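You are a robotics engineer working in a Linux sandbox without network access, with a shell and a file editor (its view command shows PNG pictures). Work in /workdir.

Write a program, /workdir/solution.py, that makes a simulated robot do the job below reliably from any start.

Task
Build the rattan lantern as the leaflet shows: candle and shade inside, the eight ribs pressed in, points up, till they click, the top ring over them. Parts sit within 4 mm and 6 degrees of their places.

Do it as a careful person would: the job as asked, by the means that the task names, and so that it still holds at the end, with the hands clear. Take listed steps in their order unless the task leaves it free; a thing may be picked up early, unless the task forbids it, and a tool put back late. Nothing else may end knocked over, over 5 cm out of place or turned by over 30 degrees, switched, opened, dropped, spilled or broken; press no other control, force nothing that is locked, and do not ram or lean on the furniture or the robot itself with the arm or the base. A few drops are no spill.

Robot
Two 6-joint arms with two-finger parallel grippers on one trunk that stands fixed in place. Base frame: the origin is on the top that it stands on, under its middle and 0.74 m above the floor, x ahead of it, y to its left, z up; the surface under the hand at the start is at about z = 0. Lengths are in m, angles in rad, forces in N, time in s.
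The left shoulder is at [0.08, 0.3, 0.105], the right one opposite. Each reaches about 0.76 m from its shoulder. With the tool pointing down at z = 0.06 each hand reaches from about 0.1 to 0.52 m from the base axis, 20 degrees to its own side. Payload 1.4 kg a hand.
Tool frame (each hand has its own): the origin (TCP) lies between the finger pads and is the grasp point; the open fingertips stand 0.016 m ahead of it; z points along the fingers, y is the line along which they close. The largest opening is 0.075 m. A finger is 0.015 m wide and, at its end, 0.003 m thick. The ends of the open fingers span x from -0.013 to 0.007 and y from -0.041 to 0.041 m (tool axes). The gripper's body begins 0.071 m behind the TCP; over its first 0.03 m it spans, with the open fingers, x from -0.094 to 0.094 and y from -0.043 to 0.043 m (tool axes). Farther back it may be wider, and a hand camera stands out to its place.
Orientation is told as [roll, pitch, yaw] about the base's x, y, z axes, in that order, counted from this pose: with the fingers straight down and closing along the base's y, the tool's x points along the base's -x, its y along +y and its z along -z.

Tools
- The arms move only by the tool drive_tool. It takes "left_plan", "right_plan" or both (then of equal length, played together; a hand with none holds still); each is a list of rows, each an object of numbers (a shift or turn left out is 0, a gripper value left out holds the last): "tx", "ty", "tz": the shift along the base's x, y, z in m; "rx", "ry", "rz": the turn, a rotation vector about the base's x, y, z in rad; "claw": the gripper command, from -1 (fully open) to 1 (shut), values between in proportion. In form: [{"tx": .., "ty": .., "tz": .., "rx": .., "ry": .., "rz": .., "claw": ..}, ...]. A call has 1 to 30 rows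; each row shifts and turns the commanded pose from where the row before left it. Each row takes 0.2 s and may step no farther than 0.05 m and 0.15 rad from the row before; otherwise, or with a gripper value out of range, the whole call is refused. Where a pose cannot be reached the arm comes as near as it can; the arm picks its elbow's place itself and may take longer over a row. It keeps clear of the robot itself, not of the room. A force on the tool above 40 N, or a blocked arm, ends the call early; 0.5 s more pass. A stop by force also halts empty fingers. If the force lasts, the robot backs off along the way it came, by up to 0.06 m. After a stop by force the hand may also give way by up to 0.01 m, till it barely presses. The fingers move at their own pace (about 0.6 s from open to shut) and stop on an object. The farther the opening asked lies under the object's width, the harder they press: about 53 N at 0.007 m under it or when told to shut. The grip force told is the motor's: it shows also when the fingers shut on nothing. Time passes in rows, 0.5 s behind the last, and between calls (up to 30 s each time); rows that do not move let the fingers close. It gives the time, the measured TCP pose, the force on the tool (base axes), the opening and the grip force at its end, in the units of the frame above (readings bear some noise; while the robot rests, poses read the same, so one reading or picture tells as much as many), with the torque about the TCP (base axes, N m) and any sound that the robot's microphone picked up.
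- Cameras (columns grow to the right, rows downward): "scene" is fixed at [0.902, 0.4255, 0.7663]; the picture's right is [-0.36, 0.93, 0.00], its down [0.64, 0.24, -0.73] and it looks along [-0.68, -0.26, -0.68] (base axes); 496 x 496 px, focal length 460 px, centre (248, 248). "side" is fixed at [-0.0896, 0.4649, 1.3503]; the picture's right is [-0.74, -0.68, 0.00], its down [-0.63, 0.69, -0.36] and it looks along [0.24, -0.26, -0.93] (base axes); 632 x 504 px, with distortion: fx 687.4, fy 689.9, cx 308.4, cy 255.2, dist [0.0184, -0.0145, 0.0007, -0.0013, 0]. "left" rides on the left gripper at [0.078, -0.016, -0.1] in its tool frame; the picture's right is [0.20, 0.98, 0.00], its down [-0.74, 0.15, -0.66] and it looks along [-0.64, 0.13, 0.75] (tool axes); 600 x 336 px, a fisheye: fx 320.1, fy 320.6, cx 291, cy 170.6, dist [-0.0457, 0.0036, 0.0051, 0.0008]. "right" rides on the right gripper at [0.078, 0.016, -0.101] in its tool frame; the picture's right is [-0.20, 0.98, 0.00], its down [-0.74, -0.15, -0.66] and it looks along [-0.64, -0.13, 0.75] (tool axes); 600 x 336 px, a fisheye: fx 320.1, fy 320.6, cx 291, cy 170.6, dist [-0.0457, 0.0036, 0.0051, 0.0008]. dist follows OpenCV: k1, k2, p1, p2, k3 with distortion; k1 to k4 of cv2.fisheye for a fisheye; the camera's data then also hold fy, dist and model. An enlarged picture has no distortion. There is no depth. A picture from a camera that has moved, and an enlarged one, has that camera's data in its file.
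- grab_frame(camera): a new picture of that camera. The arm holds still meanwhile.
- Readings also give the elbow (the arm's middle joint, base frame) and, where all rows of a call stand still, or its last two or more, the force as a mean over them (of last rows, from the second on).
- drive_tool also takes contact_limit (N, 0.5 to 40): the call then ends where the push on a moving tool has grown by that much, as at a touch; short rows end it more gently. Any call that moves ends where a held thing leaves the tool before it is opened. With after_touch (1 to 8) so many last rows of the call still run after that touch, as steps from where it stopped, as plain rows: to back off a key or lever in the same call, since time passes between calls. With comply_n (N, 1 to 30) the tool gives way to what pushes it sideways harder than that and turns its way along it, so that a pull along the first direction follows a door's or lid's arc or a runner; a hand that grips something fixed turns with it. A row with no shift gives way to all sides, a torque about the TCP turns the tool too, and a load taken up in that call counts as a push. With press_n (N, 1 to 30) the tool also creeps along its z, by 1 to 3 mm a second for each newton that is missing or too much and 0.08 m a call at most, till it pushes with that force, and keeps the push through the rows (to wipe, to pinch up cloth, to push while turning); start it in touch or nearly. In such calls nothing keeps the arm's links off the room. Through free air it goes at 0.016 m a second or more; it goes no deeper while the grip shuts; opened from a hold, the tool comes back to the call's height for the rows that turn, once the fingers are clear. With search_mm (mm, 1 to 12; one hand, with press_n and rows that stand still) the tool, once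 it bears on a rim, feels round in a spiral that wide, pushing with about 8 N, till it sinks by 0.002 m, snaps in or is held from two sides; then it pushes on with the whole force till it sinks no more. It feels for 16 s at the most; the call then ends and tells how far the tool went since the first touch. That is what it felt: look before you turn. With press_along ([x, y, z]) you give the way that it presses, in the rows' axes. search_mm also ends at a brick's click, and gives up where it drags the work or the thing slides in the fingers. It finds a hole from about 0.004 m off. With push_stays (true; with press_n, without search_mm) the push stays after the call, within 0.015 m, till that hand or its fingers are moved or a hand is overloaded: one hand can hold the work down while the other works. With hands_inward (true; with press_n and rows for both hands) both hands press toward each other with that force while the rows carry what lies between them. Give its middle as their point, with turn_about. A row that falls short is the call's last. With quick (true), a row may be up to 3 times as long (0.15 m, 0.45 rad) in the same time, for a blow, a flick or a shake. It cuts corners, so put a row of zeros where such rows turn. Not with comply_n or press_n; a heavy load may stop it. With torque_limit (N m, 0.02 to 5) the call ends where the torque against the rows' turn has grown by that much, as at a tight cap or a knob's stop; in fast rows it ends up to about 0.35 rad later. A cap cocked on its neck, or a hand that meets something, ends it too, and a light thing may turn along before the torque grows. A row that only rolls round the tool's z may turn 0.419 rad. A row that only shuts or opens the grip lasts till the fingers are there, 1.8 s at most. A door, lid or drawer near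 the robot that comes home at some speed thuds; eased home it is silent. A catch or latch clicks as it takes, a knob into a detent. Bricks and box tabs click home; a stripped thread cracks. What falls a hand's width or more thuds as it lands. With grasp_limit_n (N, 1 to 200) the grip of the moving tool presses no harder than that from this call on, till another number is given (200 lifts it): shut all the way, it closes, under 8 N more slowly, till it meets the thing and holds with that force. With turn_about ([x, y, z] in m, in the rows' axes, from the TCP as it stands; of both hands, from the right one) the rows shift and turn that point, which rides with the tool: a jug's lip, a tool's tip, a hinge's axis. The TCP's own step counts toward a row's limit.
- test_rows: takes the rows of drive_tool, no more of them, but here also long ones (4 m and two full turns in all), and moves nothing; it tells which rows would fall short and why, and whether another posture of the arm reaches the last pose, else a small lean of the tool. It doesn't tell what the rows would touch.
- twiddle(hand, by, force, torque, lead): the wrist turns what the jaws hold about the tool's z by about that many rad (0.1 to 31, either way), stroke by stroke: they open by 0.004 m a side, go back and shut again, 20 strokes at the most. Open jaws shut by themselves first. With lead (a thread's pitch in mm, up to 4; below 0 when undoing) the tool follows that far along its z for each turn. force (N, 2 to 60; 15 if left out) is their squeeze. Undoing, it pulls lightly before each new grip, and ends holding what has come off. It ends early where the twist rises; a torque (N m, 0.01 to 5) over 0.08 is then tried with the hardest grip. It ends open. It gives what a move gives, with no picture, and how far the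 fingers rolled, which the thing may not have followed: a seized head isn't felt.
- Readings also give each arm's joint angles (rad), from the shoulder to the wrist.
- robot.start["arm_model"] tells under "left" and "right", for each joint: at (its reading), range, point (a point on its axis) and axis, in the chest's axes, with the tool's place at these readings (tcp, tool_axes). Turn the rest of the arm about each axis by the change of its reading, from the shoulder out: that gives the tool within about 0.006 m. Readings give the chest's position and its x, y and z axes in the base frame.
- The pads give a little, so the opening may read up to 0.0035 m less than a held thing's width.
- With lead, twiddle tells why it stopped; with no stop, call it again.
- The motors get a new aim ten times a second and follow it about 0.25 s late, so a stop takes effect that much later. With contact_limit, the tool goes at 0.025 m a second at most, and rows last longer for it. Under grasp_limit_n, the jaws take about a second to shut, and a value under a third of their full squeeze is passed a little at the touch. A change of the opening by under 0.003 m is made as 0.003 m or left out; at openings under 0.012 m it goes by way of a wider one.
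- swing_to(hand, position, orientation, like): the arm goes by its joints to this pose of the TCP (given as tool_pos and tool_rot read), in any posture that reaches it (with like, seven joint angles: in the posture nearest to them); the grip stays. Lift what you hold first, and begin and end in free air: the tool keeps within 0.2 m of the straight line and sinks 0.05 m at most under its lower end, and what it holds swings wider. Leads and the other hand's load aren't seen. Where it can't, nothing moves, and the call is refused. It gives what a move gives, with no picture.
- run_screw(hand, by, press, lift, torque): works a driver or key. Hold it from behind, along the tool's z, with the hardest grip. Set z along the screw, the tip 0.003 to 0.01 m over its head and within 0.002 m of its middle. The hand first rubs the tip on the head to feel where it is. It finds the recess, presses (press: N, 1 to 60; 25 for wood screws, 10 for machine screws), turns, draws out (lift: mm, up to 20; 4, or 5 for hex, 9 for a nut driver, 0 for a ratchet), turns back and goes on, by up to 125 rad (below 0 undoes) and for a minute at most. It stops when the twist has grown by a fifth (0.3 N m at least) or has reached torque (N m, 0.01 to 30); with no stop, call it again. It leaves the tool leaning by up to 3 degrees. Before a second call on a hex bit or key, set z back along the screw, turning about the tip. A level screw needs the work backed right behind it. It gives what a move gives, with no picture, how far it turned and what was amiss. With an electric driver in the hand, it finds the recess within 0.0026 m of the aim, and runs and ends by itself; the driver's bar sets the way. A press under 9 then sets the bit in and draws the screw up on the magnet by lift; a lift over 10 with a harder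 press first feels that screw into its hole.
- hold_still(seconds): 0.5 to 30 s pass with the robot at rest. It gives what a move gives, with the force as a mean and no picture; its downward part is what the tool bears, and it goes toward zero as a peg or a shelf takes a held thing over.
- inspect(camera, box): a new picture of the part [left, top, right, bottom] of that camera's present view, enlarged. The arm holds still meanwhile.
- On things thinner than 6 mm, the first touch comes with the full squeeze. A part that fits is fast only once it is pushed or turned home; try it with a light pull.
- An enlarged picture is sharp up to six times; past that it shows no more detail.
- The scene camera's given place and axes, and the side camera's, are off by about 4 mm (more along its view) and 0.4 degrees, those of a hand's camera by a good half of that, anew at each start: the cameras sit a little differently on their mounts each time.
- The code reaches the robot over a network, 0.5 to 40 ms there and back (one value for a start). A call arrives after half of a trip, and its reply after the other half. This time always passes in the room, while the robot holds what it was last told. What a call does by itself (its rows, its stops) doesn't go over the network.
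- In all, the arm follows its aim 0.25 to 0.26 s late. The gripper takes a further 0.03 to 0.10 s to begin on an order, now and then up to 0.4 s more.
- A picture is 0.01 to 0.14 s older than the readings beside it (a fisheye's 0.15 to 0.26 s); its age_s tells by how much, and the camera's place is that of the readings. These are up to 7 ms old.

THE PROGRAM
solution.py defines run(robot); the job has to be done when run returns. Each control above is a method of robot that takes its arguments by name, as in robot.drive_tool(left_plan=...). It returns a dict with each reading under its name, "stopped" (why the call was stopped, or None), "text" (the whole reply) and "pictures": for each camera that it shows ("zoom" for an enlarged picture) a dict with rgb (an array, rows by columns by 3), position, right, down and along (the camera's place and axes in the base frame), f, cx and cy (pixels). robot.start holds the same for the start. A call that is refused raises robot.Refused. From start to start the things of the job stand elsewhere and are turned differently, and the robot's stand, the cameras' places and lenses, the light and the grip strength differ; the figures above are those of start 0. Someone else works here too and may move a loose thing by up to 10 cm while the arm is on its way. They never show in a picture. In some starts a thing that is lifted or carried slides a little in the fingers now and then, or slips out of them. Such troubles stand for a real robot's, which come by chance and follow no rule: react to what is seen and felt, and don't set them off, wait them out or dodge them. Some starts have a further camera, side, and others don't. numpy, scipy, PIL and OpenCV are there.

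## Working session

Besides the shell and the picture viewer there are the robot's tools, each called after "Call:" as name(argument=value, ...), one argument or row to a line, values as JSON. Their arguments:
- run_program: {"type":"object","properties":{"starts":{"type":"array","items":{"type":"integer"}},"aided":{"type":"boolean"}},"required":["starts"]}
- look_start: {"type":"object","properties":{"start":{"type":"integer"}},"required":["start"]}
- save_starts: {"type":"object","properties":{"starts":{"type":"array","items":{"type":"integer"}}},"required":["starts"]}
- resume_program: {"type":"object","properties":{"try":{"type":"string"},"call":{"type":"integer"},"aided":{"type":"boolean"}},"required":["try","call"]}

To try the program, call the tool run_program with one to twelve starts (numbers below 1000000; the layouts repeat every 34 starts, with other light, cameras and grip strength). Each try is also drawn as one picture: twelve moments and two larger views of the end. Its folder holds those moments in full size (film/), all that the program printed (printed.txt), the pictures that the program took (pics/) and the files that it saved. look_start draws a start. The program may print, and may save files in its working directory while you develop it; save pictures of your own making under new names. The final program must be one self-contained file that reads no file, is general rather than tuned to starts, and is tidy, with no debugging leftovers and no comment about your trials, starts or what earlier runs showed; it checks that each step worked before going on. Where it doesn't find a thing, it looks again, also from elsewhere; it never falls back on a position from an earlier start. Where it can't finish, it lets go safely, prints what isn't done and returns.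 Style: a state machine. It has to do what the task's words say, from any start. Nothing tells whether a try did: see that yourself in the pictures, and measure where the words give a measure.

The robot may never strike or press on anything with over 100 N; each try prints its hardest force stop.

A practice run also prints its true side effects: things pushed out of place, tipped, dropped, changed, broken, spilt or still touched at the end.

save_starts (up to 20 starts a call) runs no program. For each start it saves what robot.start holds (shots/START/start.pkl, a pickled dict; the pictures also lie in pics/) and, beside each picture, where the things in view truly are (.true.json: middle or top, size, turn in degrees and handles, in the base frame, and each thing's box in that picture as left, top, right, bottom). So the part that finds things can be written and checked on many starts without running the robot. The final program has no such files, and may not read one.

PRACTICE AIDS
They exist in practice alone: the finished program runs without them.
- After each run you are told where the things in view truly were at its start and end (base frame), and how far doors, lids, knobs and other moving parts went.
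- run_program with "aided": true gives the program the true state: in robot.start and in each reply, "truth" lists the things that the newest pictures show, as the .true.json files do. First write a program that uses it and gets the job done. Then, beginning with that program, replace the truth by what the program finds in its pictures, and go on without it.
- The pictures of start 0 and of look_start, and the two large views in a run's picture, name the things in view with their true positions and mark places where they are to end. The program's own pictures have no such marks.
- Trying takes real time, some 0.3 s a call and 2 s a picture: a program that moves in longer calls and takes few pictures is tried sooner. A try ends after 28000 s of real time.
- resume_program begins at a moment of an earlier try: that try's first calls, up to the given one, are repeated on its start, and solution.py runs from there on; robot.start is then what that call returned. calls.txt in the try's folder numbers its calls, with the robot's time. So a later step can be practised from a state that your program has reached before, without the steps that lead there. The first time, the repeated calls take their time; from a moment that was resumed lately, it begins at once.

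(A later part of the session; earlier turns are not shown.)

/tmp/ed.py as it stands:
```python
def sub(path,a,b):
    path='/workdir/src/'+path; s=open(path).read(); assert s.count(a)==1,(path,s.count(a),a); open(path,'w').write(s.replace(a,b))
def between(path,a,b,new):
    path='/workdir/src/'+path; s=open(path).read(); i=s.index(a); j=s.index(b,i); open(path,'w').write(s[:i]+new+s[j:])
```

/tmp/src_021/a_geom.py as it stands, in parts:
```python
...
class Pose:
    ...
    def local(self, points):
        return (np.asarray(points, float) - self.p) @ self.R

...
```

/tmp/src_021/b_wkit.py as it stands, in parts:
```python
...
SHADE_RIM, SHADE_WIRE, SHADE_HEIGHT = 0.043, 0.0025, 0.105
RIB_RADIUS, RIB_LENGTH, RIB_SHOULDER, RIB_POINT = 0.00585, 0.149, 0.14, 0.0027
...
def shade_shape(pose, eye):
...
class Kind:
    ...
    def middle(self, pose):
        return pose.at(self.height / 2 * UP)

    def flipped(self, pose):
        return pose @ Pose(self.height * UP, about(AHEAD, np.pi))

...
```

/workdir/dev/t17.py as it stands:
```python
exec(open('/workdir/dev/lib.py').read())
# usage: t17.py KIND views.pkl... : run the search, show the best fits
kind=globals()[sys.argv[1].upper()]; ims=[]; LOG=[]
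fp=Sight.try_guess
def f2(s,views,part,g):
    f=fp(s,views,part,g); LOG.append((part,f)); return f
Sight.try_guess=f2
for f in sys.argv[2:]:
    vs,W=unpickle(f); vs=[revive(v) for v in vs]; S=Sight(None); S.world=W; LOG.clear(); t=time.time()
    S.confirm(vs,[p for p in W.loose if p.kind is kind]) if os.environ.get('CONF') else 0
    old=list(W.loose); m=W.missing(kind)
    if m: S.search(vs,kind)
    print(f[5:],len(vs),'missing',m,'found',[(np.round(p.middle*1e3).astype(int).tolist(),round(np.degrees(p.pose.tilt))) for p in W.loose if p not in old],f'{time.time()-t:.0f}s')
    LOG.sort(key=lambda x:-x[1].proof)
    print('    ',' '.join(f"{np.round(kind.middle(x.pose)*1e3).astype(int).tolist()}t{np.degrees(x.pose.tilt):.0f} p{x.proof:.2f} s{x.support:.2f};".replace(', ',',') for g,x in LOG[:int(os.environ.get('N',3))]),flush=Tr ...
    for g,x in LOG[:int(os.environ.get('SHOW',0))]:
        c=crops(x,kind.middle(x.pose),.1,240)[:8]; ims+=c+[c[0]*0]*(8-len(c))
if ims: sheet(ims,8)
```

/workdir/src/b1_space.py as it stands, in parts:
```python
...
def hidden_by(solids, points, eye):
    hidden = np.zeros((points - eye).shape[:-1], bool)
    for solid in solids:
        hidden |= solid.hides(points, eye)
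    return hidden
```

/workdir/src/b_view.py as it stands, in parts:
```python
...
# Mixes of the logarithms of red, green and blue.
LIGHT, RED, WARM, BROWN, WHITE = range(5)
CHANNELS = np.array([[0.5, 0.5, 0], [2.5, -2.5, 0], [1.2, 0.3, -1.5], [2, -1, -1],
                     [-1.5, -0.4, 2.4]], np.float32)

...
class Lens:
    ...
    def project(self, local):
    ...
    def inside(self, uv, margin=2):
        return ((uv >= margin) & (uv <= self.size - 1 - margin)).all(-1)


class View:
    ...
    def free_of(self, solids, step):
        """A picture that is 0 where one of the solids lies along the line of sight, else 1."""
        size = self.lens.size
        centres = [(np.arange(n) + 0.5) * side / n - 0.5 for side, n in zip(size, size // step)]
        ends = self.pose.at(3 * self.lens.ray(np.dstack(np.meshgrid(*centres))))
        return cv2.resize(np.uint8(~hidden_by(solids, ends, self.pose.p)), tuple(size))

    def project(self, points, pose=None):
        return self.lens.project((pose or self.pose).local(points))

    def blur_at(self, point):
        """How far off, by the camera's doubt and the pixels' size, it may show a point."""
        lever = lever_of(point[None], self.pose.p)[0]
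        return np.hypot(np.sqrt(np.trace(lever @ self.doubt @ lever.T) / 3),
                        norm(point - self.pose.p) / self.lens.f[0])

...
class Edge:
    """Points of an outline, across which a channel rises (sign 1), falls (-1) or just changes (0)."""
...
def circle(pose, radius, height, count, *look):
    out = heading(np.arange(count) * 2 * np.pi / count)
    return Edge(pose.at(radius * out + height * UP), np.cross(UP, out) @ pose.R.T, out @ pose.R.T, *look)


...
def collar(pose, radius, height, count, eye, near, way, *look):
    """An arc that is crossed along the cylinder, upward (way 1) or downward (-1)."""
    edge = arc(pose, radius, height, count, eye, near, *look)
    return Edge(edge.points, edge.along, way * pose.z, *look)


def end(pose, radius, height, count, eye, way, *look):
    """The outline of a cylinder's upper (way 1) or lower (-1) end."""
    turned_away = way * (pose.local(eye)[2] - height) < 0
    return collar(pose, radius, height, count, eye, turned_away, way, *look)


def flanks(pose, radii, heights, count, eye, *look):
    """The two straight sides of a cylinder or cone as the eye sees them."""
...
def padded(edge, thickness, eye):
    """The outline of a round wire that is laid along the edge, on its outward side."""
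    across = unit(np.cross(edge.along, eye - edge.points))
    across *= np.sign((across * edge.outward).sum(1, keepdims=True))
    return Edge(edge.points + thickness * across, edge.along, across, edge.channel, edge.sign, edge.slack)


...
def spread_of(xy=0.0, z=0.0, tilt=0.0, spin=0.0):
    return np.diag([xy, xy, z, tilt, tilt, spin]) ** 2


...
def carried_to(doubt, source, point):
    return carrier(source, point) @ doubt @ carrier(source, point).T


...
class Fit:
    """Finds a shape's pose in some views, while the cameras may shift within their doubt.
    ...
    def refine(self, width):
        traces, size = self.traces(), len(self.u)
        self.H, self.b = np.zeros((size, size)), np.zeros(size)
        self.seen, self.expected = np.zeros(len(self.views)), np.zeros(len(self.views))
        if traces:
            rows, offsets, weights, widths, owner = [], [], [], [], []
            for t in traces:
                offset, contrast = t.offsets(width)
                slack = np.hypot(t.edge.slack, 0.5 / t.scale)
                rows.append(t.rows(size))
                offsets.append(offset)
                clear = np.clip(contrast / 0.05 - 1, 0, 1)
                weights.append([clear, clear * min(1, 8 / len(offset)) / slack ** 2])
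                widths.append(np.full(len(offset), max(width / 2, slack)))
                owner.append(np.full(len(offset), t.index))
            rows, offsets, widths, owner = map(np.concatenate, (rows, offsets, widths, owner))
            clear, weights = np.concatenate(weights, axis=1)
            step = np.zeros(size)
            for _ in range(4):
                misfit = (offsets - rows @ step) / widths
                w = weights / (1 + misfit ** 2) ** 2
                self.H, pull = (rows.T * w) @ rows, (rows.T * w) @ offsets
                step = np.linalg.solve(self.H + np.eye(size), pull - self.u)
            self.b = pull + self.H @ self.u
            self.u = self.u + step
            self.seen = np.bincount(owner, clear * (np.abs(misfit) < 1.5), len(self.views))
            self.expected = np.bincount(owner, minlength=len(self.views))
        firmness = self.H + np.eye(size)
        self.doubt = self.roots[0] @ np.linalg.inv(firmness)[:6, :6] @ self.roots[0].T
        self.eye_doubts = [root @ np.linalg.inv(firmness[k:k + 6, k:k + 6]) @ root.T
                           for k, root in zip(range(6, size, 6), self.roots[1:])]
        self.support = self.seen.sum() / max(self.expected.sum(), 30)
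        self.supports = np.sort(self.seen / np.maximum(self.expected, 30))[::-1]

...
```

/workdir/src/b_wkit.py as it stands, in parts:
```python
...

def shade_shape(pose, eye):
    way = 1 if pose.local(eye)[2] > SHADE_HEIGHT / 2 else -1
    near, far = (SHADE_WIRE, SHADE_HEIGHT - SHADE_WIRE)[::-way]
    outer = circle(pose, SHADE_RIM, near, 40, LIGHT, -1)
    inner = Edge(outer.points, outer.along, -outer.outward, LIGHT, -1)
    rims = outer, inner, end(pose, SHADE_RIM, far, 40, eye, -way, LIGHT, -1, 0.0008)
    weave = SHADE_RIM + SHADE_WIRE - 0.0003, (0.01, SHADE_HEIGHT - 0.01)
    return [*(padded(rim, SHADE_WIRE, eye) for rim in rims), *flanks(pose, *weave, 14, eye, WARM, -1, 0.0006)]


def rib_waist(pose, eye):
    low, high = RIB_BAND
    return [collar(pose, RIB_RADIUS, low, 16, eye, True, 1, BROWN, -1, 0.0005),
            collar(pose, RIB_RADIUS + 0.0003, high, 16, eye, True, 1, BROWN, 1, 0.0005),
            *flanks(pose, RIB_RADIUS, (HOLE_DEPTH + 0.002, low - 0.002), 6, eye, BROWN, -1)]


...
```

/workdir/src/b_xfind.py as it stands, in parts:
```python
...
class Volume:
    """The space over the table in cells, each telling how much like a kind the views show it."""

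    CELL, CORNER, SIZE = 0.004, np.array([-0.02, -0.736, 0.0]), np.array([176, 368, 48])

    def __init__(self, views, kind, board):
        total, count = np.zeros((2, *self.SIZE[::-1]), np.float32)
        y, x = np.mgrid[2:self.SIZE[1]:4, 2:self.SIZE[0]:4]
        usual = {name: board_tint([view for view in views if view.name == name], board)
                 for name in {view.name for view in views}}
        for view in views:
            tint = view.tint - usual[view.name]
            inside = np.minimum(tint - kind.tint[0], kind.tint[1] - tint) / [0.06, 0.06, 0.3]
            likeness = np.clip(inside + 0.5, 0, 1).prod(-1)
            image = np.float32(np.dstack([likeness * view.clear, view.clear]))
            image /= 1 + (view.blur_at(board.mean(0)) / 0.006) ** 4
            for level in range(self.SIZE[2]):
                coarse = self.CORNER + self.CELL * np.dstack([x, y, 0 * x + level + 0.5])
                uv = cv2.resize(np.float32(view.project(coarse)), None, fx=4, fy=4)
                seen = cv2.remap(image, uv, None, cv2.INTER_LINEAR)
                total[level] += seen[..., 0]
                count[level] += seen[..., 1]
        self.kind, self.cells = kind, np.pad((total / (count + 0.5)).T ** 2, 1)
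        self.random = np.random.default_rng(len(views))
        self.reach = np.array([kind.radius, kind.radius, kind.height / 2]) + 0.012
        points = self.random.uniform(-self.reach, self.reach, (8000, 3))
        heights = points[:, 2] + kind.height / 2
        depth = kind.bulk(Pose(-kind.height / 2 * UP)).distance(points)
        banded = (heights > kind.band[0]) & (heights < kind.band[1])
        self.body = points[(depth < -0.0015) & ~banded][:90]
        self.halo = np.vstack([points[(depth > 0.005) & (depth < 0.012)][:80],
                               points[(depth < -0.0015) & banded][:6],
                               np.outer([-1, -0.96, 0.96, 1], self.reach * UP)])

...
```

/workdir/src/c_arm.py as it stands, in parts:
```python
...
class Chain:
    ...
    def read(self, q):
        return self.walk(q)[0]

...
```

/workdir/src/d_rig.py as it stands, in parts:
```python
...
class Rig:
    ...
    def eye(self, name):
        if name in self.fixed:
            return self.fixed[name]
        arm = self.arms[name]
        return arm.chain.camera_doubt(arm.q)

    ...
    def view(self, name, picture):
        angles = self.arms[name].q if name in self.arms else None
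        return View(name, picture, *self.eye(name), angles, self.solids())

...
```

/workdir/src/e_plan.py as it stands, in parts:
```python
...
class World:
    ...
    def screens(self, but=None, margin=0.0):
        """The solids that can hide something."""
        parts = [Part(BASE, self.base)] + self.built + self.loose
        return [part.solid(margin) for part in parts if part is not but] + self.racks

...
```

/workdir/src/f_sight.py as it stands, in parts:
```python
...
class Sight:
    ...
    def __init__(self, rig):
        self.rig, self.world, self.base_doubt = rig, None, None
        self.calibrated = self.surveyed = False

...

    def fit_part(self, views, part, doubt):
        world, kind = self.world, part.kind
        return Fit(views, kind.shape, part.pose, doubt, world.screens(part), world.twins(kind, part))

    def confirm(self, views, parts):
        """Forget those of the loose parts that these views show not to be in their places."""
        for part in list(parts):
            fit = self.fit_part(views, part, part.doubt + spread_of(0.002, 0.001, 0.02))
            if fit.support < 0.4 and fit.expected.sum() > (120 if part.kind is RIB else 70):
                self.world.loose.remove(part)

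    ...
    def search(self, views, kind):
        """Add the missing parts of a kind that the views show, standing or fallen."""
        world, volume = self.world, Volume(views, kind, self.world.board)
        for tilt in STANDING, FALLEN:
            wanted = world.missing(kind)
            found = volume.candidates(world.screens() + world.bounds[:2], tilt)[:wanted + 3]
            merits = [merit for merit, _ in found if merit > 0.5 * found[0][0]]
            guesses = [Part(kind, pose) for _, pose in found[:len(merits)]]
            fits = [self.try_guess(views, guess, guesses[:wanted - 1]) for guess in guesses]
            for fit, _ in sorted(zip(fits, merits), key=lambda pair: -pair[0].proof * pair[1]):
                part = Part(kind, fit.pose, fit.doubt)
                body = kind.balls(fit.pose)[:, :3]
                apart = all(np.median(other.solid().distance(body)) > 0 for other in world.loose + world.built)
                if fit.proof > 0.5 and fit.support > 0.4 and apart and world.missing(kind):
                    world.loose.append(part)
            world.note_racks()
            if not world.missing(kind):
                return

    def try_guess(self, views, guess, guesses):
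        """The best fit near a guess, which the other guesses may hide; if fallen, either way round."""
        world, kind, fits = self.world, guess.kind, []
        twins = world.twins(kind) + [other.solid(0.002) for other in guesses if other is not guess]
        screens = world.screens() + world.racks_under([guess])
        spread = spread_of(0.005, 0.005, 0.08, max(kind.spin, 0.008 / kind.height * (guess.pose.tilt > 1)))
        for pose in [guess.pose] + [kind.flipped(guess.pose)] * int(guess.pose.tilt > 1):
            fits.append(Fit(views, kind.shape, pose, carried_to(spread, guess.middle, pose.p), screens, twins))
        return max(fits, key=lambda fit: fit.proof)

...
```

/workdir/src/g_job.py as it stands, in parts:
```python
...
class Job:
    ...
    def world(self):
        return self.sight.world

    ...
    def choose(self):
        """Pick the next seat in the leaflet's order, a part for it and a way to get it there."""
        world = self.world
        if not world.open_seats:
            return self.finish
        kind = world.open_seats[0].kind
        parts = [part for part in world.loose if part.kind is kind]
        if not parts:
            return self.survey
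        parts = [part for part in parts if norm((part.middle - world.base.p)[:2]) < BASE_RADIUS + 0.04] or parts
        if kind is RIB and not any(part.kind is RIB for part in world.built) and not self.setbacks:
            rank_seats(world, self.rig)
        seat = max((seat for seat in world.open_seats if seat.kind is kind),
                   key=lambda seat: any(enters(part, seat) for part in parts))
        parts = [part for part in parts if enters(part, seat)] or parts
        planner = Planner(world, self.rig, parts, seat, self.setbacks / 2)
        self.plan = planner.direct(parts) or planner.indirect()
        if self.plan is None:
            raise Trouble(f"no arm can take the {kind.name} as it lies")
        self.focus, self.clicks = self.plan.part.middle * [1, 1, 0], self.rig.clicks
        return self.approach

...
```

View /workdir/v/a.png

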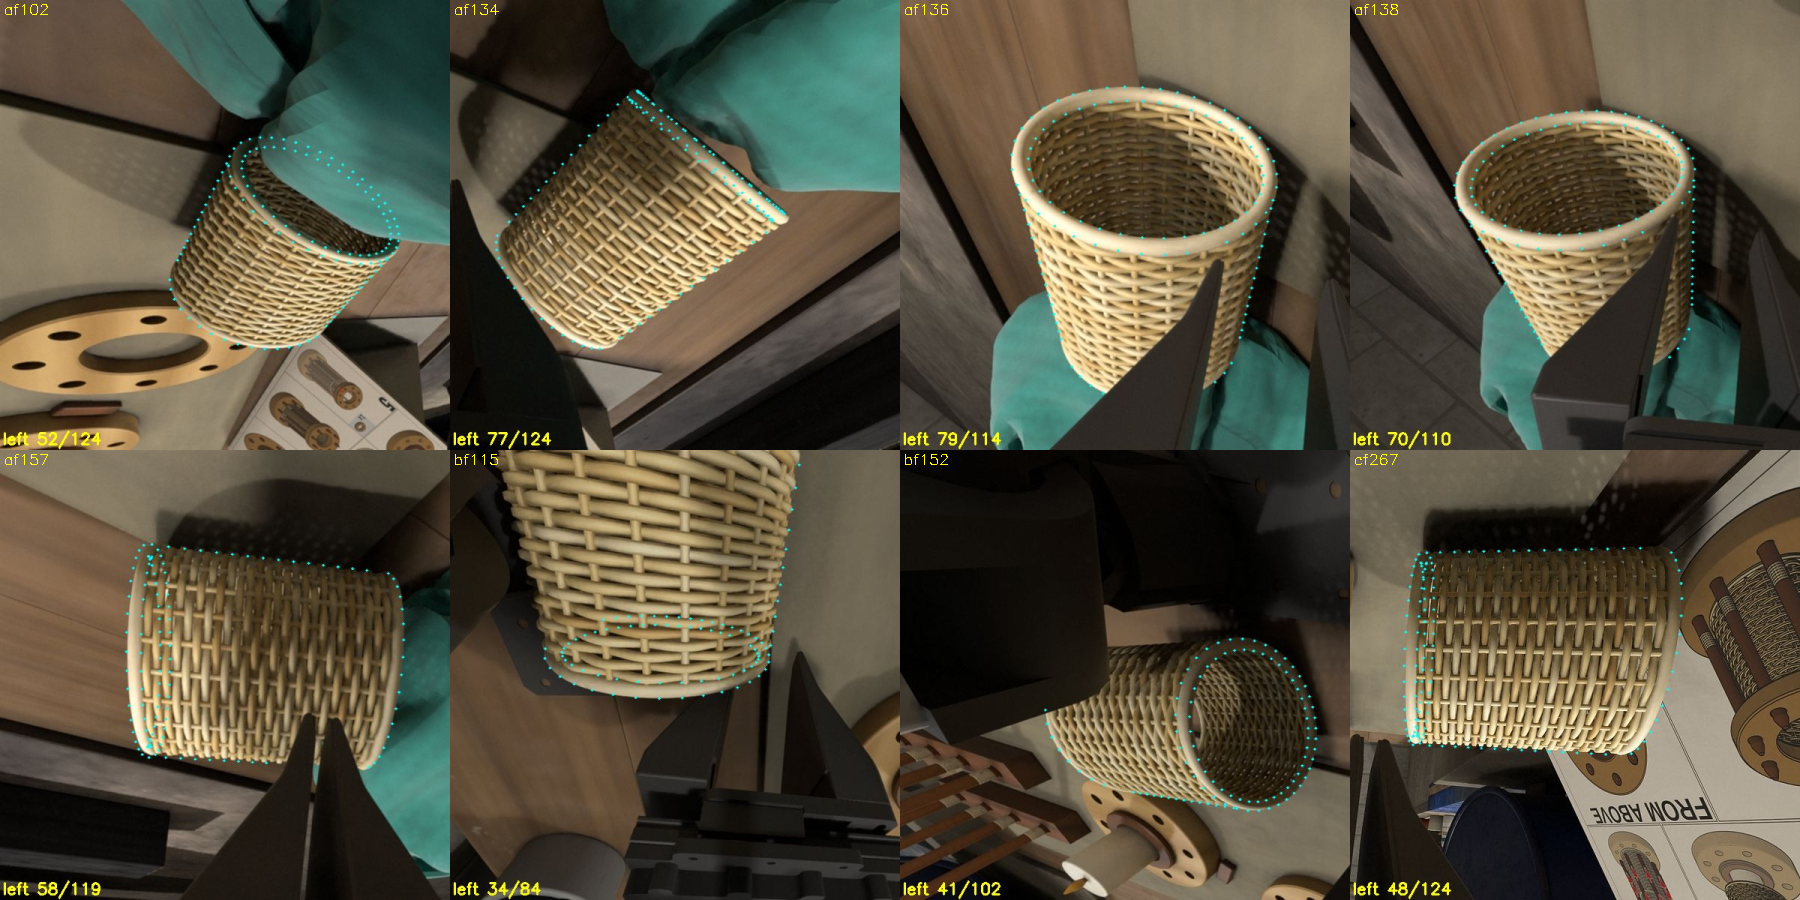

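```bash
cd /workdir; cp -r src /tmp/src_025; cat > /tmp/e4.py <<'E'
exec(open('/tmp/ed.py').read())
sub('b_view.py','''LIGHT, RED, WARM, BROWN, WHITE = range(5)
CHANNELS = np.array([[0.5, 0.5, 0], [2.5, -2.5, 0], [1.2, 0.3, -1.5], [2, -1, -1],
                     [-1.5, -0.4, 2.4]], np.float32)''','''LIGHT, RED, WARM, BROWN, WHITE, PALE = range(6)
CHANNELS = np.array([[0.5, 0.5, 0], [2.5, -2.5, 0], [1.2, 0.3, -1.5], [2, -1, -1],
                     [-1.5, -0.4, 2.4], [-2, 1.2, 1]], np.float32)''')
sub('b_wkit.py','''eye, True, 1, BROWN, -1, 0.0005),
            collar(pose, RIB_RADIUS + 0.0003, high, 16, eye, True, 1, BROWN, 1, 0.0005),''','''eye, True, 1, PALE, 1, 0.0005),
            collar(pose, RIB_RADIUS + 0.0003, high, 16, eye, True, 1, PALE, -1, 0.0005),''')
between('b_wkit.py','''def shade_shape''','''def rib_waist''','''def shade_shape(pose, eye):
    """Its rims are lighter than what is round them, unless it lies and they are in shadow."""
    rims, look = [], (LIGHT, 0 if pose.tilt > 1 else -1)
    for way, height in (-1, SHADE_WIRE), (1, SHADE_HEIGHT - SHADE_WIRE):
        if way * (pose.local(eye)[2] - height) > 0:
            outer = circle(pose, SHADE_RIM, height, 40, *look)
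            rims += outer, Edge(outer.points, outer.along, -outer.outward, *look)
        else:
            rims.append(end(pose, SHADE_RIM, height, 40, eye, way, *look, 0.0008))
    weave = SHADE_RIM + SHADE_WIRE - 0.0003, (0.01, SHADE_HEIGHT - 0.01)
    return [*(padded(rim, SHADE_WIRE, eye) for rim in rims), *flanks(pose, *weave, 14, eye, WARM, -1, 0.0006)]


''')
sub('b_view.py','''        self.seen, self.expected = np.zeros(len(self.views)), np.zeros(len(self.views))
''','''        self.seen, self.expected = np.zeros((2, len(self.views)))
        self.weakest = 0.0
''')
sub('b_view.py','''owner.append(np.full(len(offset), t.index))''','''owner.append(np.tile([t.index, t.edge.channel], (len(offset), 1)))''')
between('b_view.py','''            self.seen = np.bincount(owner,''','''        firmness = self.H + np.eye(size)''','''            seen, (views, channels) = clear * (np.abs(misfit) < 1.5), owner.T
            self.seen, self.expected = (np.bincount(views, w, len(self.views)) for w in (seen, None))
            self.weakest = ((np.bincount(channels, seen, len(CHANNELS)) + 2)
                            / (np.bincount(channels, None, len(CHANNELS)) + 2)).min()
''')
sub('b_xfind.py','''    """The space over the table in cells, each telling how much like a kind the views show it."""''','''    """The space over the table in cells, each telling how much like a kind the views show it.

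    Where a view shows one of the known solids, it tells nothing.
    """''')
sub('b_xfind.py','''def __init__(self, views, kind, board):''','''def __init__(self, views, kind, board, known):''')
sub('b_xfind.py','''            image = np.float32(np.dstack([likeness * view.clear, view.clear]))''','''            clear = view.clear * view.free_of(known, 5)
            image = np.float32(np.dstack([likeness * clear, clear]))''')
sub('f_sight.py','''        world, volume = self.world, Volume(views, kind, self.world.board)
''','''        world = self.world
        volume = Volume(views, kind, world.board, world.screens(margin=0.003))
''')
sub('f_sight.py','''        world, kind, fits = self.world, guess.kind, []
''','''        world, kind, fits = self.world, guess.kind, []
        views = self.best_views(views, guess)
''')
sub('f_sight.py','''    def fit_part(self''','''    def best_views(self, views, part):
        """Those of the views that show most of a part, and most sharply."""
        points = part.kind.rims(part.pose, np.linspace(0, part.kind.height, 4))

        def worth(view):
            hidden = hidden_by(view.arms + self.world.screens(part), points, view.pose.p)
            return np.mean(view.lens.inside(view.project(points)) & ~hidden) ** 2 / view.blur_at(part.middle)

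        return sorted(views, key=worth)[:-6:-1]

    def fit_part(self''')
sub('f_sight.py','''fit = self.fit_part(views, part, part.doubt + spread_of(0.002, 0.001, 0.02))''','''fit = self.fit_part(self.best_views(views, part), part, part.doubt + spread_of(0.002, 0.001, 0.02))''')
between('f_sight.py','''        spread = spread_of(0.005, 0.005, 0.08, max(''','''        return max(fits''','''        fallen, stout = guess.pose.tilt > 1, kind.radius > 0.02
        fine = spread_of(0.005, 0.005, 0.08, max(kind.spin, 0.008 / kind.height * fallen))
        fine[:3, :3] += np.outer(guess.pose.z, guess.pose.z) * (0.008 * fallen * (not stout)) ** 2
        for pose in [guess.pose] + [kind.flipped(guess.pose)] * int(fallen):
            for doubt, grain in [(6 * fine, 0.008)] * stout + [(fine, 0.003)]:
                doubt = carried_to(doubt, kind.middle(pose), pose.p)
                fit = Fit(views, kind.shape, pose, doubt, screens, twins, grain)
                pose = fit.pose
            fits.append(fit)
''')
E
python3 /tmp/e4.py; sed -i 's/p{x.proof:.2f} s{x.support:.2f};/p{x.proof:.2f} s{x.support:.2f} w{x.weakest:.2f};/' dev/t17.py
(python3 dev/t17.py rib runs/025_start38/views_{432,501,564,675,737,756,904,936}.pkl runs/025_start34/views_{1121,1156,1265,1386,1547}.pkl > /tmp/o1 &  python3 dev/t17.py rib runs/025_start35/views_{275,473,635,665}.pkl runs/025_start62/views_{628,663,764,832,919,953,1017,1047,1082,1138}.pkl > /tmp/o2; wait; cat /tmp/o1 /tmp/o2)
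```

```text
025_start38/views_432.pkl 5 missing 1 found [([381, -209, 81], 1)] 4s
     [381,-209,81]t1 p0.73 s0.68 w0.68; [368,-204,94]t4 p0.70 s0.58 w0.54;
025_start38/views_501.pkl 6 missing 1 found [([401, 264, 8], 89)] 21s
     [401,264,8]t89 p0.87 s0.81 w0.73; [401,263,15]t90 p0.80 s0.76 w0.76; [403,267,21]t81 p0.64 s0.56 w0.41;
025_start38/views_564.pkl 6 missing 1 found [([292, -40, 81], 0)] 4s
     [308,-34,75]t0 p0.81 s0.71 w0.64; [292,-40,81]t0 p0.67 s0.58 w0.58;
025_start38/views_675.pkl 6 missing 1 found [([481, -51, 9], 91)] 16s
     [481,-51,9]t91 p0.92 s0.87 w0.62; [363,389,77]t17 p0.44 s0.43 w0.39; [360,409,69]t2 p0.37 s0.39 w0.31;
025_start38/views_737.pkl 6 missing 1 found [([295, 37, 10], 91)] 16s
     [295,37,10]t91 p0.88 s0.80 w0.68; [400,261,8]t90 p0.69 s0.60 w0.59; [382,278,11]t103 p0.65 s0.49 w0.38;
025_start38/views_756.pkl 6 missing 1 found [([295, 37, 9], 92)] 15s
     [295,37,9]t92 p0.75 s0.77 w0.57; [284,37,27]t111 p0.62 s0.64 w0.63; [282,36,28]t63 p0.61 s0.64 w0.25;
025_start38/views_904.pkl 6 missing 1 found [([398, 261, 17], 90)] 11s
     [399,265,11]t90 p0.81 s0.77 w0.68; [398,261,17]t90 p0.79 s0.74 w0.67; [295,-191,48]t118 p0.48 s0.37 w0.10;
025_start38/views_936.pkl 22 missing 1 found [([402, 264, 10], 89)] 13s
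     [402,264,10]t89 p0.84 s0.81 w0.72; [345,276,68]t7 p0.36 s0.26 w0.25; [370,274,84]t1 p0.34 s0.25 w0.26;
025_start34/views_1121.pkl 6 missing 1 found [([420, 109, 13], 91)] 22s
     [420,109,13]t91 p0.91 s0.85 w0.79; [412,108,31]t105 p0.76 s0.48 w0.10; [419,119,24]t91 p0.70 s0.65 w0.57;
025_start34/views_1156.pkl 22 missing 1 found [([412, 164, 83], 11)] 8s
     [412,164,83]t11 p0.73 s0.44 w0.34; [410,136,80]t10 p0.31 s0.21 w0.10; [409,85,66]t9 p0.19 s0.13 w0.13;
025_start34/views_1265.pkl 6 missing 1 found [([366, -101, 78], 1)] 3s
     [366,-101,78]t1 p0.69 s0.64 w0.62;
025_start34/views_1386.pkl 6 missing 1 found [([372, -59, 110], 0)] 3s
     [372,-59,110]t0 p0.83 s0.77 w0.68;
025_start34/views_1547.pkl 6 missing 1 found [([278, -211, 85], 0)] 3s
     [278,-211,85]t0 p0.79 s0.72 w0.70;
025_start35/views_275.pkl 6 missing 1 found [([363, -36, 80], 6)] 5s
     [364,-35,79]t8 p0.77 s0.84 w0.84; [363,-36,80]t6 p0.77 s0.84 w0.83; [397,-56,71]t6 p0.52 s0.37 w0.38;
025_start35/views_473.pkl 6 missing 1 found [([293, 19, 14], 90)] 20s
     [293,19,14]t90 p0.88 s0.86 w0.82; [293,19,14]t90 p0.87 s0.85 w0.80; [390,-60,38]t69 p0.70 s0.63 w0.62;
025_start35/views_635.pkl 6 missing 1 found [([390, -59, 40], 68)] 17s
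     [390,-59,40]t68 p0.71 s0.69 w0.67; [366,-42,67]t53 p0.44 s0.32 w0.23; [343,-64,51]t78 p0.36 s0.30 w0.11;
025_start35/views_665.pkl 6 missing 1 found [([383, -83, 40], 89)] 21s
     [383,-83,40]t89 p0.76 s0.69 w0.67; [383,-83,40]t89 p0.72 s0.67 w0.67; [345,-96,23]t72 p0.50 s0.41 w0.21;
025_start62/views_628.pkl 6 missing 1 found [([359, 142, 14], 89)] 11s
     [359,142,14]t89 p0.95 s0.87 w0.82; [295,94,72]t14 p0.43 s0.37 w0.15; [331,119,84]t5 p0.32 s0.25 w0.25;
025_start62/views_663.pkl 22 missing 1 found [([333, 87, 68], 8)] 9s
     [333,87,68]t8 p0.51 s0.49 w0.50; [311,160,81]t13 p0.48 s0.32 w0.19; [321,100,67]t12 p0.37 s0.33 w0.32;
025_start62/views_764.pkl 6 missing 1 found [([142, -23, 12], 94)] 14s
     [142,-23,12]t94 p0.85 s0.84 w0.83; [102,-45,16]t94 p0.64 s0.53 w0.14; [377,109,77]t17 p0.41 s0.54 w0.55;
025_start62/views_832.pkl 6 missing 1 found [([285, -201, 79], 3)] 3s
     [285,-201,79]t3 p0.69 s0.64 w0.51;
025_start62/views_919.pkl 5 missing 1 found [([358, 143, 14], 89)] 10s
     [358,143,14]t89 p0.69 s0.82 w0.81; [358,138,31]t75 p0.45 s0.53 w0.18; [320,157,67]t56 p0.42 s0.60 w0.24;
025_start62/views_953.pkl 21 missing 1 found [([357, 143, 14], 89)] 14s
     [357,143,14]t89 p0.84 s0.82 w0.80; [365,118,78]t12 p0.46 s0.39 w0.15; [356,111,73]t1 p0.44 s0.30 w0.21;
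025_start62/views_1017.pkl 37 missing 1 found [([278, 114, 69], 8)] 9s
     [278,114,69]t8 p0.54 s0.40 w0.39; [353,130,67]t16 p0.32 s0.22 w0.21; [46,-730,78]t2 p0.15 s0.29 w0.07;
025_start62/views_1047.pkl 6 missing 2 found [([398, 3, 12], 91)] 8s
     [398,3,12]t91 p0.88 s0.87 w0.73; [352,129,71]t28 p0.42 s0.50 w0.50; [398,15,16]t82 p0.36 s0.54 w0.55;
025_start62/views_1082.pkl 22 missing 2 found [([399, 3, 12], 91), ([358, 143, 14], 89)] 18s
     [399,3,12]t91 p0.92 s0.88 w0.80; [358,143,14]t89 p0.85 s0.83 w0.80; [398,4,20]t83 p0.75 s0.67 w0.62;
025_start62/views_1138.pkl 35 missing 2 found [([398, 4, 12], 91), ([357, 143, 14], 89)] 12s
     [398,4,12]t91 p0.90 s0.88 w0.79; [357,143,14]t89 p0.87 s0.85 w0.82; [396,45,69]t9 p0.32 s0.28 w0.28;
```

```bash
cd /workdir && wc -l src/*.py && cat build.sh && cat src/f_sight.py
```

```text
   135 src/a_geom.py
    77 src/b1_space.py
   348 src/b_view.py
   131 src/b_wkit.py
   130 src/b_xfind.py
   192 src/c_arm.py
   360 src/d_rig.py
   351 src/e_plan.py
   264 src/f_sight.py
   340 src/g_job.py
  2328 total
#!/bin/bash
# usage: build.sh [extra files appended]
cd /workdir; cat src/*.py "$@" > solution.py
# ---------------------------------------------------------------- looking for and at parts

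NARROW = 0.004
NO_POINTS = np.zeros((0, 3))
BASE_PLAY = spread_of(0.001, 0.0002, 0.002, 0.012)


class Sight:
    """Moves the cameras about and keeps the world up to date with what they see."""

    def __init__(self, rig):
        self.rig, self.world, self.base_doubt = rig, None, None
        self.calibrated = self.surveyed = False

    def obstacles(self):
        known = self.world.obstacles() if self.world else [POST]
        return known + [TABLE if self.surveyed else UNSEEN]

    def park(self, arm, away_from=(), showing=NO_POINTS):
        """Draw an arm back, clear of these solids and leaving these points to the fixed cameras."""
        rests = arm.rests()
        cost = np.linspace(0, 0.15, len(rests.p))
        if away_from:
            cost += 10 * np.maximum(0.1 - arm.clearance(rests, away_from), 0)
        for eye, _ in self.rig.fixed.values() if len(showing) else []:
            cost += [arm.solid(rests[k]).hides(showing, eye.p).mean() for k in range(len(cost))]
        if not arm.go_to_any(rests[np.argsort(cost)], self.obstacles(), 0.01, NARROW):
            raise Trouble(f"the {arm.side} arm finds no way back")

    def aim_at(self, arm, wish, avoiding=()):
        """Bring an arm's camera to the wished view; tell whether it got there."""
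        screens = [arm.other.solid()] + (self.world.screens() if self.world else [])
        return arm.go_to_any(arm.vantages(wish, screens)[0], self.obstacles() + list(avoiding), 0.03, NARROW)

    def find_base(self):
        """Look with the fixed cameras, the arms out of their way; failing that, with the hands'."""
        rig = self.rig
        middle = np.c_[tuple(grid(np.linspace(0.24, 0.4, 7), np.linspace(-0.3, 0.3, 21), [BOARD]))]
        for arm in rig.arms.values():
            self.park(arm, showing=middle)
        if any(map(self.spot_base, rig.fixed)):
            return
        for arm in rig.arms.values():
            for inward in 0.15, 0.3, 0.0:
                spot = arm.foot + 0.25 * AHEAD - inward * np.sign(arm.foot[1]) * LEFT
                if self.aim_at(arm, Wish(spot + 2 * HOLES, 0.4, 60)) and self.spot_base(arm.side):
                    return
            self.park(arm)
        raise Trouble("the lantern's base is not in sight")

    def spot_base(self, name):
        """Look for the base with one camera; tell whether it showed. The top ring is much like it."""
        for place in base_places(self.rig.frame(name))[:3]:
            pose = Pose(place)
            if self.rig.sees(name, BASE.rims(pose), []) > 0.6:
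                view = self.rig.zoom(name, BASE.rims(pose), 0.015)
                base, ring = (Fit([view], kind.shape, pose, spread_of(0.012, spin=kind.spin))
                              for kind in (BASE, RING))
                if base.support > max(0.55, ring.support):
                    self.world, self.base_doubt = World(base.pose), base.doubt
                    return True
        return False

    def learn_from_base(self, name):
        """Better a camera's pose by a look at the base, if that shows well."""
        base = self.world.base
        eye, doubt = self.rig.eye(name)
        if self.rig.sees(name, BASE.rims(base), []) > 0.4:
            margin = 0.01 + 2 * np.sqrt(carried_to(doubt, eye.p, base.p).diagonal()[:3].max())
            fit = Fit([self.rig.zoom(name, BASE.rims(base), margin)], base_shape, base, spread_of())
            if fit.seen.sum() > max(0.5 * fit.expected.sum(), 70):
                self.rig.learn(fit)

    def calibrate(self):
        """Let every camera see the base, the hands' from several sides."""
        base = self.world.base
        holes = base.at(HOLES + (BASE_HEIGHT + 0.001) * UP)
        for arm in self.rig.arms.values():
            eyes = []
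            while len(arm.chain.sightings) < 4:
                if len(eyes) == 9:
                    raise Trouble(f"the {arm.side} camera does not make out the base")
                if self.aim_at(arm, Wish(holes, 0.3, 55, eyes)):
                    self.learn_from_base(arm.side)
                eyes.append(self.rig.eye(arm.side)[0].p)
            self.park(arm, showing=BASE.rims(base))
        self.settle_base()
        for name in self.rig.fixed:
            self.learn_from_base(name)
        self.calibrated = True

    def settle_base(self):
        """Shift and turn the base to where it best agrees with what both arms have seen."""
        base, chains = self.world.base, [arm.chain for arm in self.rig.arms.values()]
        firmness, pull = map(sum, zip(*(chain.pull_on(base) for chain in chains)))
        step = self.base_doubt @ np.linalg.solve(np.eye(6) + firmness @ self.base_doubt, pull)
        self.world = World(base.nudged(step))
        for chain in chains:
            chain.follow(self.world.base @ base.inverse)

    def sweep(self, spots):
        """Pictures of the table round each of these spots, from the arms that are near it."""
        views = []
        for arm in self.rig.arms.values():
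            eyes = []
            for spot in spots:
                far, farther = (norm(spot - one.foot) for one in (arm, arm.other))
                points = spot + np.vstack([0.11 * heading(np.arange(6) * np.pi / 3) + 0.04 * UP, [0.15 * UP]])
                for elevation in (65, 50, 45) if far <= farther else (50,) if far < 0.6 else ():
                    if self.aim_at(arm, Wish(points, 0.4, elevation, eyes[-2:])):
                        views.append(self.rig.frame(arm.side))
                        eyes.append(views[-1].pose.p)
            if eyes:
                self.park(arm, showing=np.array(spots))
        return views + [self.rig.frame(name) for name in self.rig.fixed]

    def survey(self, focus, wanted):
        """Look round the focus first, then all over the table, till every loose part is known."""
        world, self.surveyed, views = self.world, False, []
        along = [world.base.p + [-0.03, y, 0] for y in (-0.27, 0.0, 0.22, 0.42)]
        beside = [world.base.p + [x, y, 0] for x, y in zip(*grid([-0.16, 0.08], [-0.35, -0.1, 0.15, 0.4]))]
        for spots in [[focus]] * (focus is not None) + [along, beside]:
            views = views[-8:] + self.sweep(spots)
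            self.confirm(views, world.loose)
            for kind in METHODS:
                if world.missing(kind):
                    self.search(views, kind)
            if not any(map(world.missing, METHODS)):
                break
        self.surveyed = True
        if not any(part.kind is wanted for part in world.loose):
            raise Trouble(f"no loose {wanted.name} is in sight")

    def best_views(self, views, part):
        """Those of the views that show most of a part, and most sharply."""
        points = part.kind.rims(part.pose, np.linspace(0, part.kind.height, 4))

        def worth(view):
            hidden = hidden_by(view.arms + self.world.screens(part), points, view.pose.p)
            return np.mean(view.lens.inside(view.project(points)) & ~hidden) ** 2 / view.blur_at(part.middle)

        return sorted(views, key=worth)[:-6:-1]

    def fit_part(self, views, part, doubt):
        world, kind = self.world, part.kind
        return Fit(views, kind.shape, part.pose, doubt, world.screens(part), world.twins(kind, part))

    def confirm(self, views, parts):
        """Forget those of the loose parts that these views show not to be in their places."""
        for part in list(parts):
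            fit = self.fit_part(self.best_views(views, part), part, part.doubt + spread_of(0.002, 0.001, 0.02))
            if fit.support < 0.4 and fit.expected.sum() > (120 if part.kind is RIB else 70):
                self.world.loose.remove(part)

    def glance(self, but):
        """See with the fixed cameras that the bulky parts which the arms pass by have not been moved."""
        bulky = [part for part in self.world.loose if part.kind in (CANDLE, SHADE) and part is not but]
        if bulky:
            points = np.vstack([part.kind.rims(part.pose) for part in bulky])
            names = [name for name in self.rig.fixed if self.rig.sees(name, points, []) > 0.5]
            self.confirm([self.rig.zoom(name, points, 0.03) for name in names], bulky if names else [])
        for part in set(bulky) - set(self.world.loose):
            raise Trouble(f"the {part.kind.name} has been moved")

    def search(self, views, kind):
        """Add the missing parts of a kind that the views show, standing or fallen."""
        world = self.world
        volume = Volume(views, kind, world.board, world.screens(margin=0.003))
        for tilt in STANDING, FALLEN:
            wanted = world.missing(kind)
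            found = volume.candidates(world.screens() + world.bounds[:2], tilt)[:wanted + 3]
            merits = [merit for merit, _ in found if merit > 0.5 * found[0][0]]
            guesses = [Part(kind, pose) for _, pose in found[:len(merits)]]
            fits = [self.try_guess(views, guess, guesses[:wanted - 1]) for guess in guesses]
            for fit, _ in sorted(zip(fits, merits), key=lambda pair: -pair[0].proof * pair[1]):
                part = Part(kind, fit.pose, fit.doubt)
                body = kind.balls(fit.pose)[:, :3]
                apart = all(np.median(other.solid().distance(body)) > 0 for other in world.loose + world.built)
                if fit.proof > 0.5 and fit.support > 0.4 and apart and world.missing(kind):
                    world.loose.append(part)
            world.note_racks()
            if not world.missing(kind):
                return

    def try_guess(self, views, guess, guesses):
        """The best fit near a guess, which the other guesses may hide; if fallen, either way round."""
        world, kind, fits = self.world, guess.kind, []
        views = self.best_views(views, guess)
        twins = world.twins(kind) + [other.solid(0.002) for other in guesses if other is not guess]
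        screens = world.screens() + world.racks_under([guess])
        fallen, stout = guess.pose.tilt > 1, kind.radius > 0.02
        fine = spread_of(0.005, 0.005, 0.08, max(kind.spin, 0.008 / kind.height * fallen))
        fine[:3, :3] += np.outer(guess.pose.z, guess.pose.z) * (0.008 * fallen * (not stout)) ** 2
        for pose in [guess.pose] + [kind.flipped(guess.pose)] * int(fallen):
            for doubt, grain in [(6 * fine, 0.008)] * stout + [(fine, 0.003)]:
                doubt = carried_to(doubt, kind.middle(pose), pose.p)
                fit = Fit(views, kind.shape, pose, doubt, screens, twins, grain)
                pose = fit.pose
            fits.append(fit)
        return max(fits, key=lambda fit: fit.proof)

    def face(self, arm, part, unlike):
        """Bring the arm's camera near a loose part, on another side than the given eye."""
        kind = part.kind
        points = kind.rims(part.pose, np.linspace(0.25, 1, 4) * kind.height)
        wish = Wish(points, 0.15 + kind.radius + kind.height / 3, 45, [unlike], (), self.world.twins(kind, part))
        return self.aim_at(arm, wish)

    def refind(self, arm, part, first=False):
        """Place a loose part as this arm's camera now sees it; tell how far that is from before.

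        The first look has to show it; a later one only must not show it gone.
        """
        view = self.rig.zoom(arm.side, part.kind.rims(part.pose), 0.025)
        doubt = part.doubt + first * carried_to(view.doubt, view.pose.p, part.pose.p)
        view.doubt = spread_of(0.0003, 0.0003, 0.001, 0.001)
        fits = [self.fit_part([view], part, doubt + carried_to(extra, part.middle, part.pose.p))
                for extra in (spread_of(0.002, 0.002, 0.008, 0.02), spread_of(0.008, 0.002, 0.03, 0.1))]
        fit = fits[int(fits[1].support > fits[0].support + 0.15)]
        if fit.support < 0.45 if first else fit.seen.sum() < 0.32 * (fit.expected.sum() - 6):
            self.world.loose.remove(part)
            raise Trouble(f"the {part.kind.name} is not where it was seen")
        if fit.support < 0.5 and not first:
            return 0.0
        before, part.pose, part.doubt = part.middle, fit.pose, fit.doubt
        return norm(part.middle - before)

    def post(self, watcher, seat, avoiding, unlike=()):
        return self.aim_at(watcher, self.world.wish_for(seat, unlike), avoiding)

    def anchored(self, name, part):
        """An enlarged view of a part at the lantern, posed by the lantern in it; None if it can't be."""
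        world, kind = self.world, part.kind
        points = kind.rims(part.pose, (0.02, 0.07) if kind is RIB else None)
        if self.rig.sees(name, points, world.screens(part)) < 0.3:
            return None
        view = self.rig.zoom(name, np.vstack([points, BASE.rims(world.base)]), 0.012)
        view.doubt = view.doubt + carried_to(BASE_PLAY, world.base.p, view.pose.p)
        screens = [other.solid(-0.001) for other in world.built + world.loose] + [part.solid(0.003)]
        fit = Fit([view], world.shape, world.base, spread_of(), screens, grain=0.002)
        if fit.support < 0.4:
            return None
        view.pose, view.doubt = fit.poses()[1], fit.eye_doubts[0] + spread_of(5e-5, 5e-5, 1e-4, 1e-4)
        return view

    def measure(self, part, seat, watcher, extra, sure):
        """A fit of a part near its seat, from more sides till its place is sure to this much."""
        names, views, fit = list(self.rig.lenses), [], None
        for more in range(3):
            if more and not self.post(watcher, seat, extra, [view.pose.p for view in views]):
                continue
            views += filter(None, (self.anchored(name, part) for name in names))
            names = [watcher.side]
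            for doubt in part.doubt, 4 * part.doubt + spread_of(0.008, 0.006, 0.08):
                fit = self.fit_part(views, part, doubt)
                if fit.supports[:1].sum() > 0.55 or fit.support > 0.45:
                    break
            else:
                fit = None
            if fit is not None and np.linalg.eigvalsh(fit.doubt[:2, :2]).max() < sure ** 2:
                break
        return fit
```

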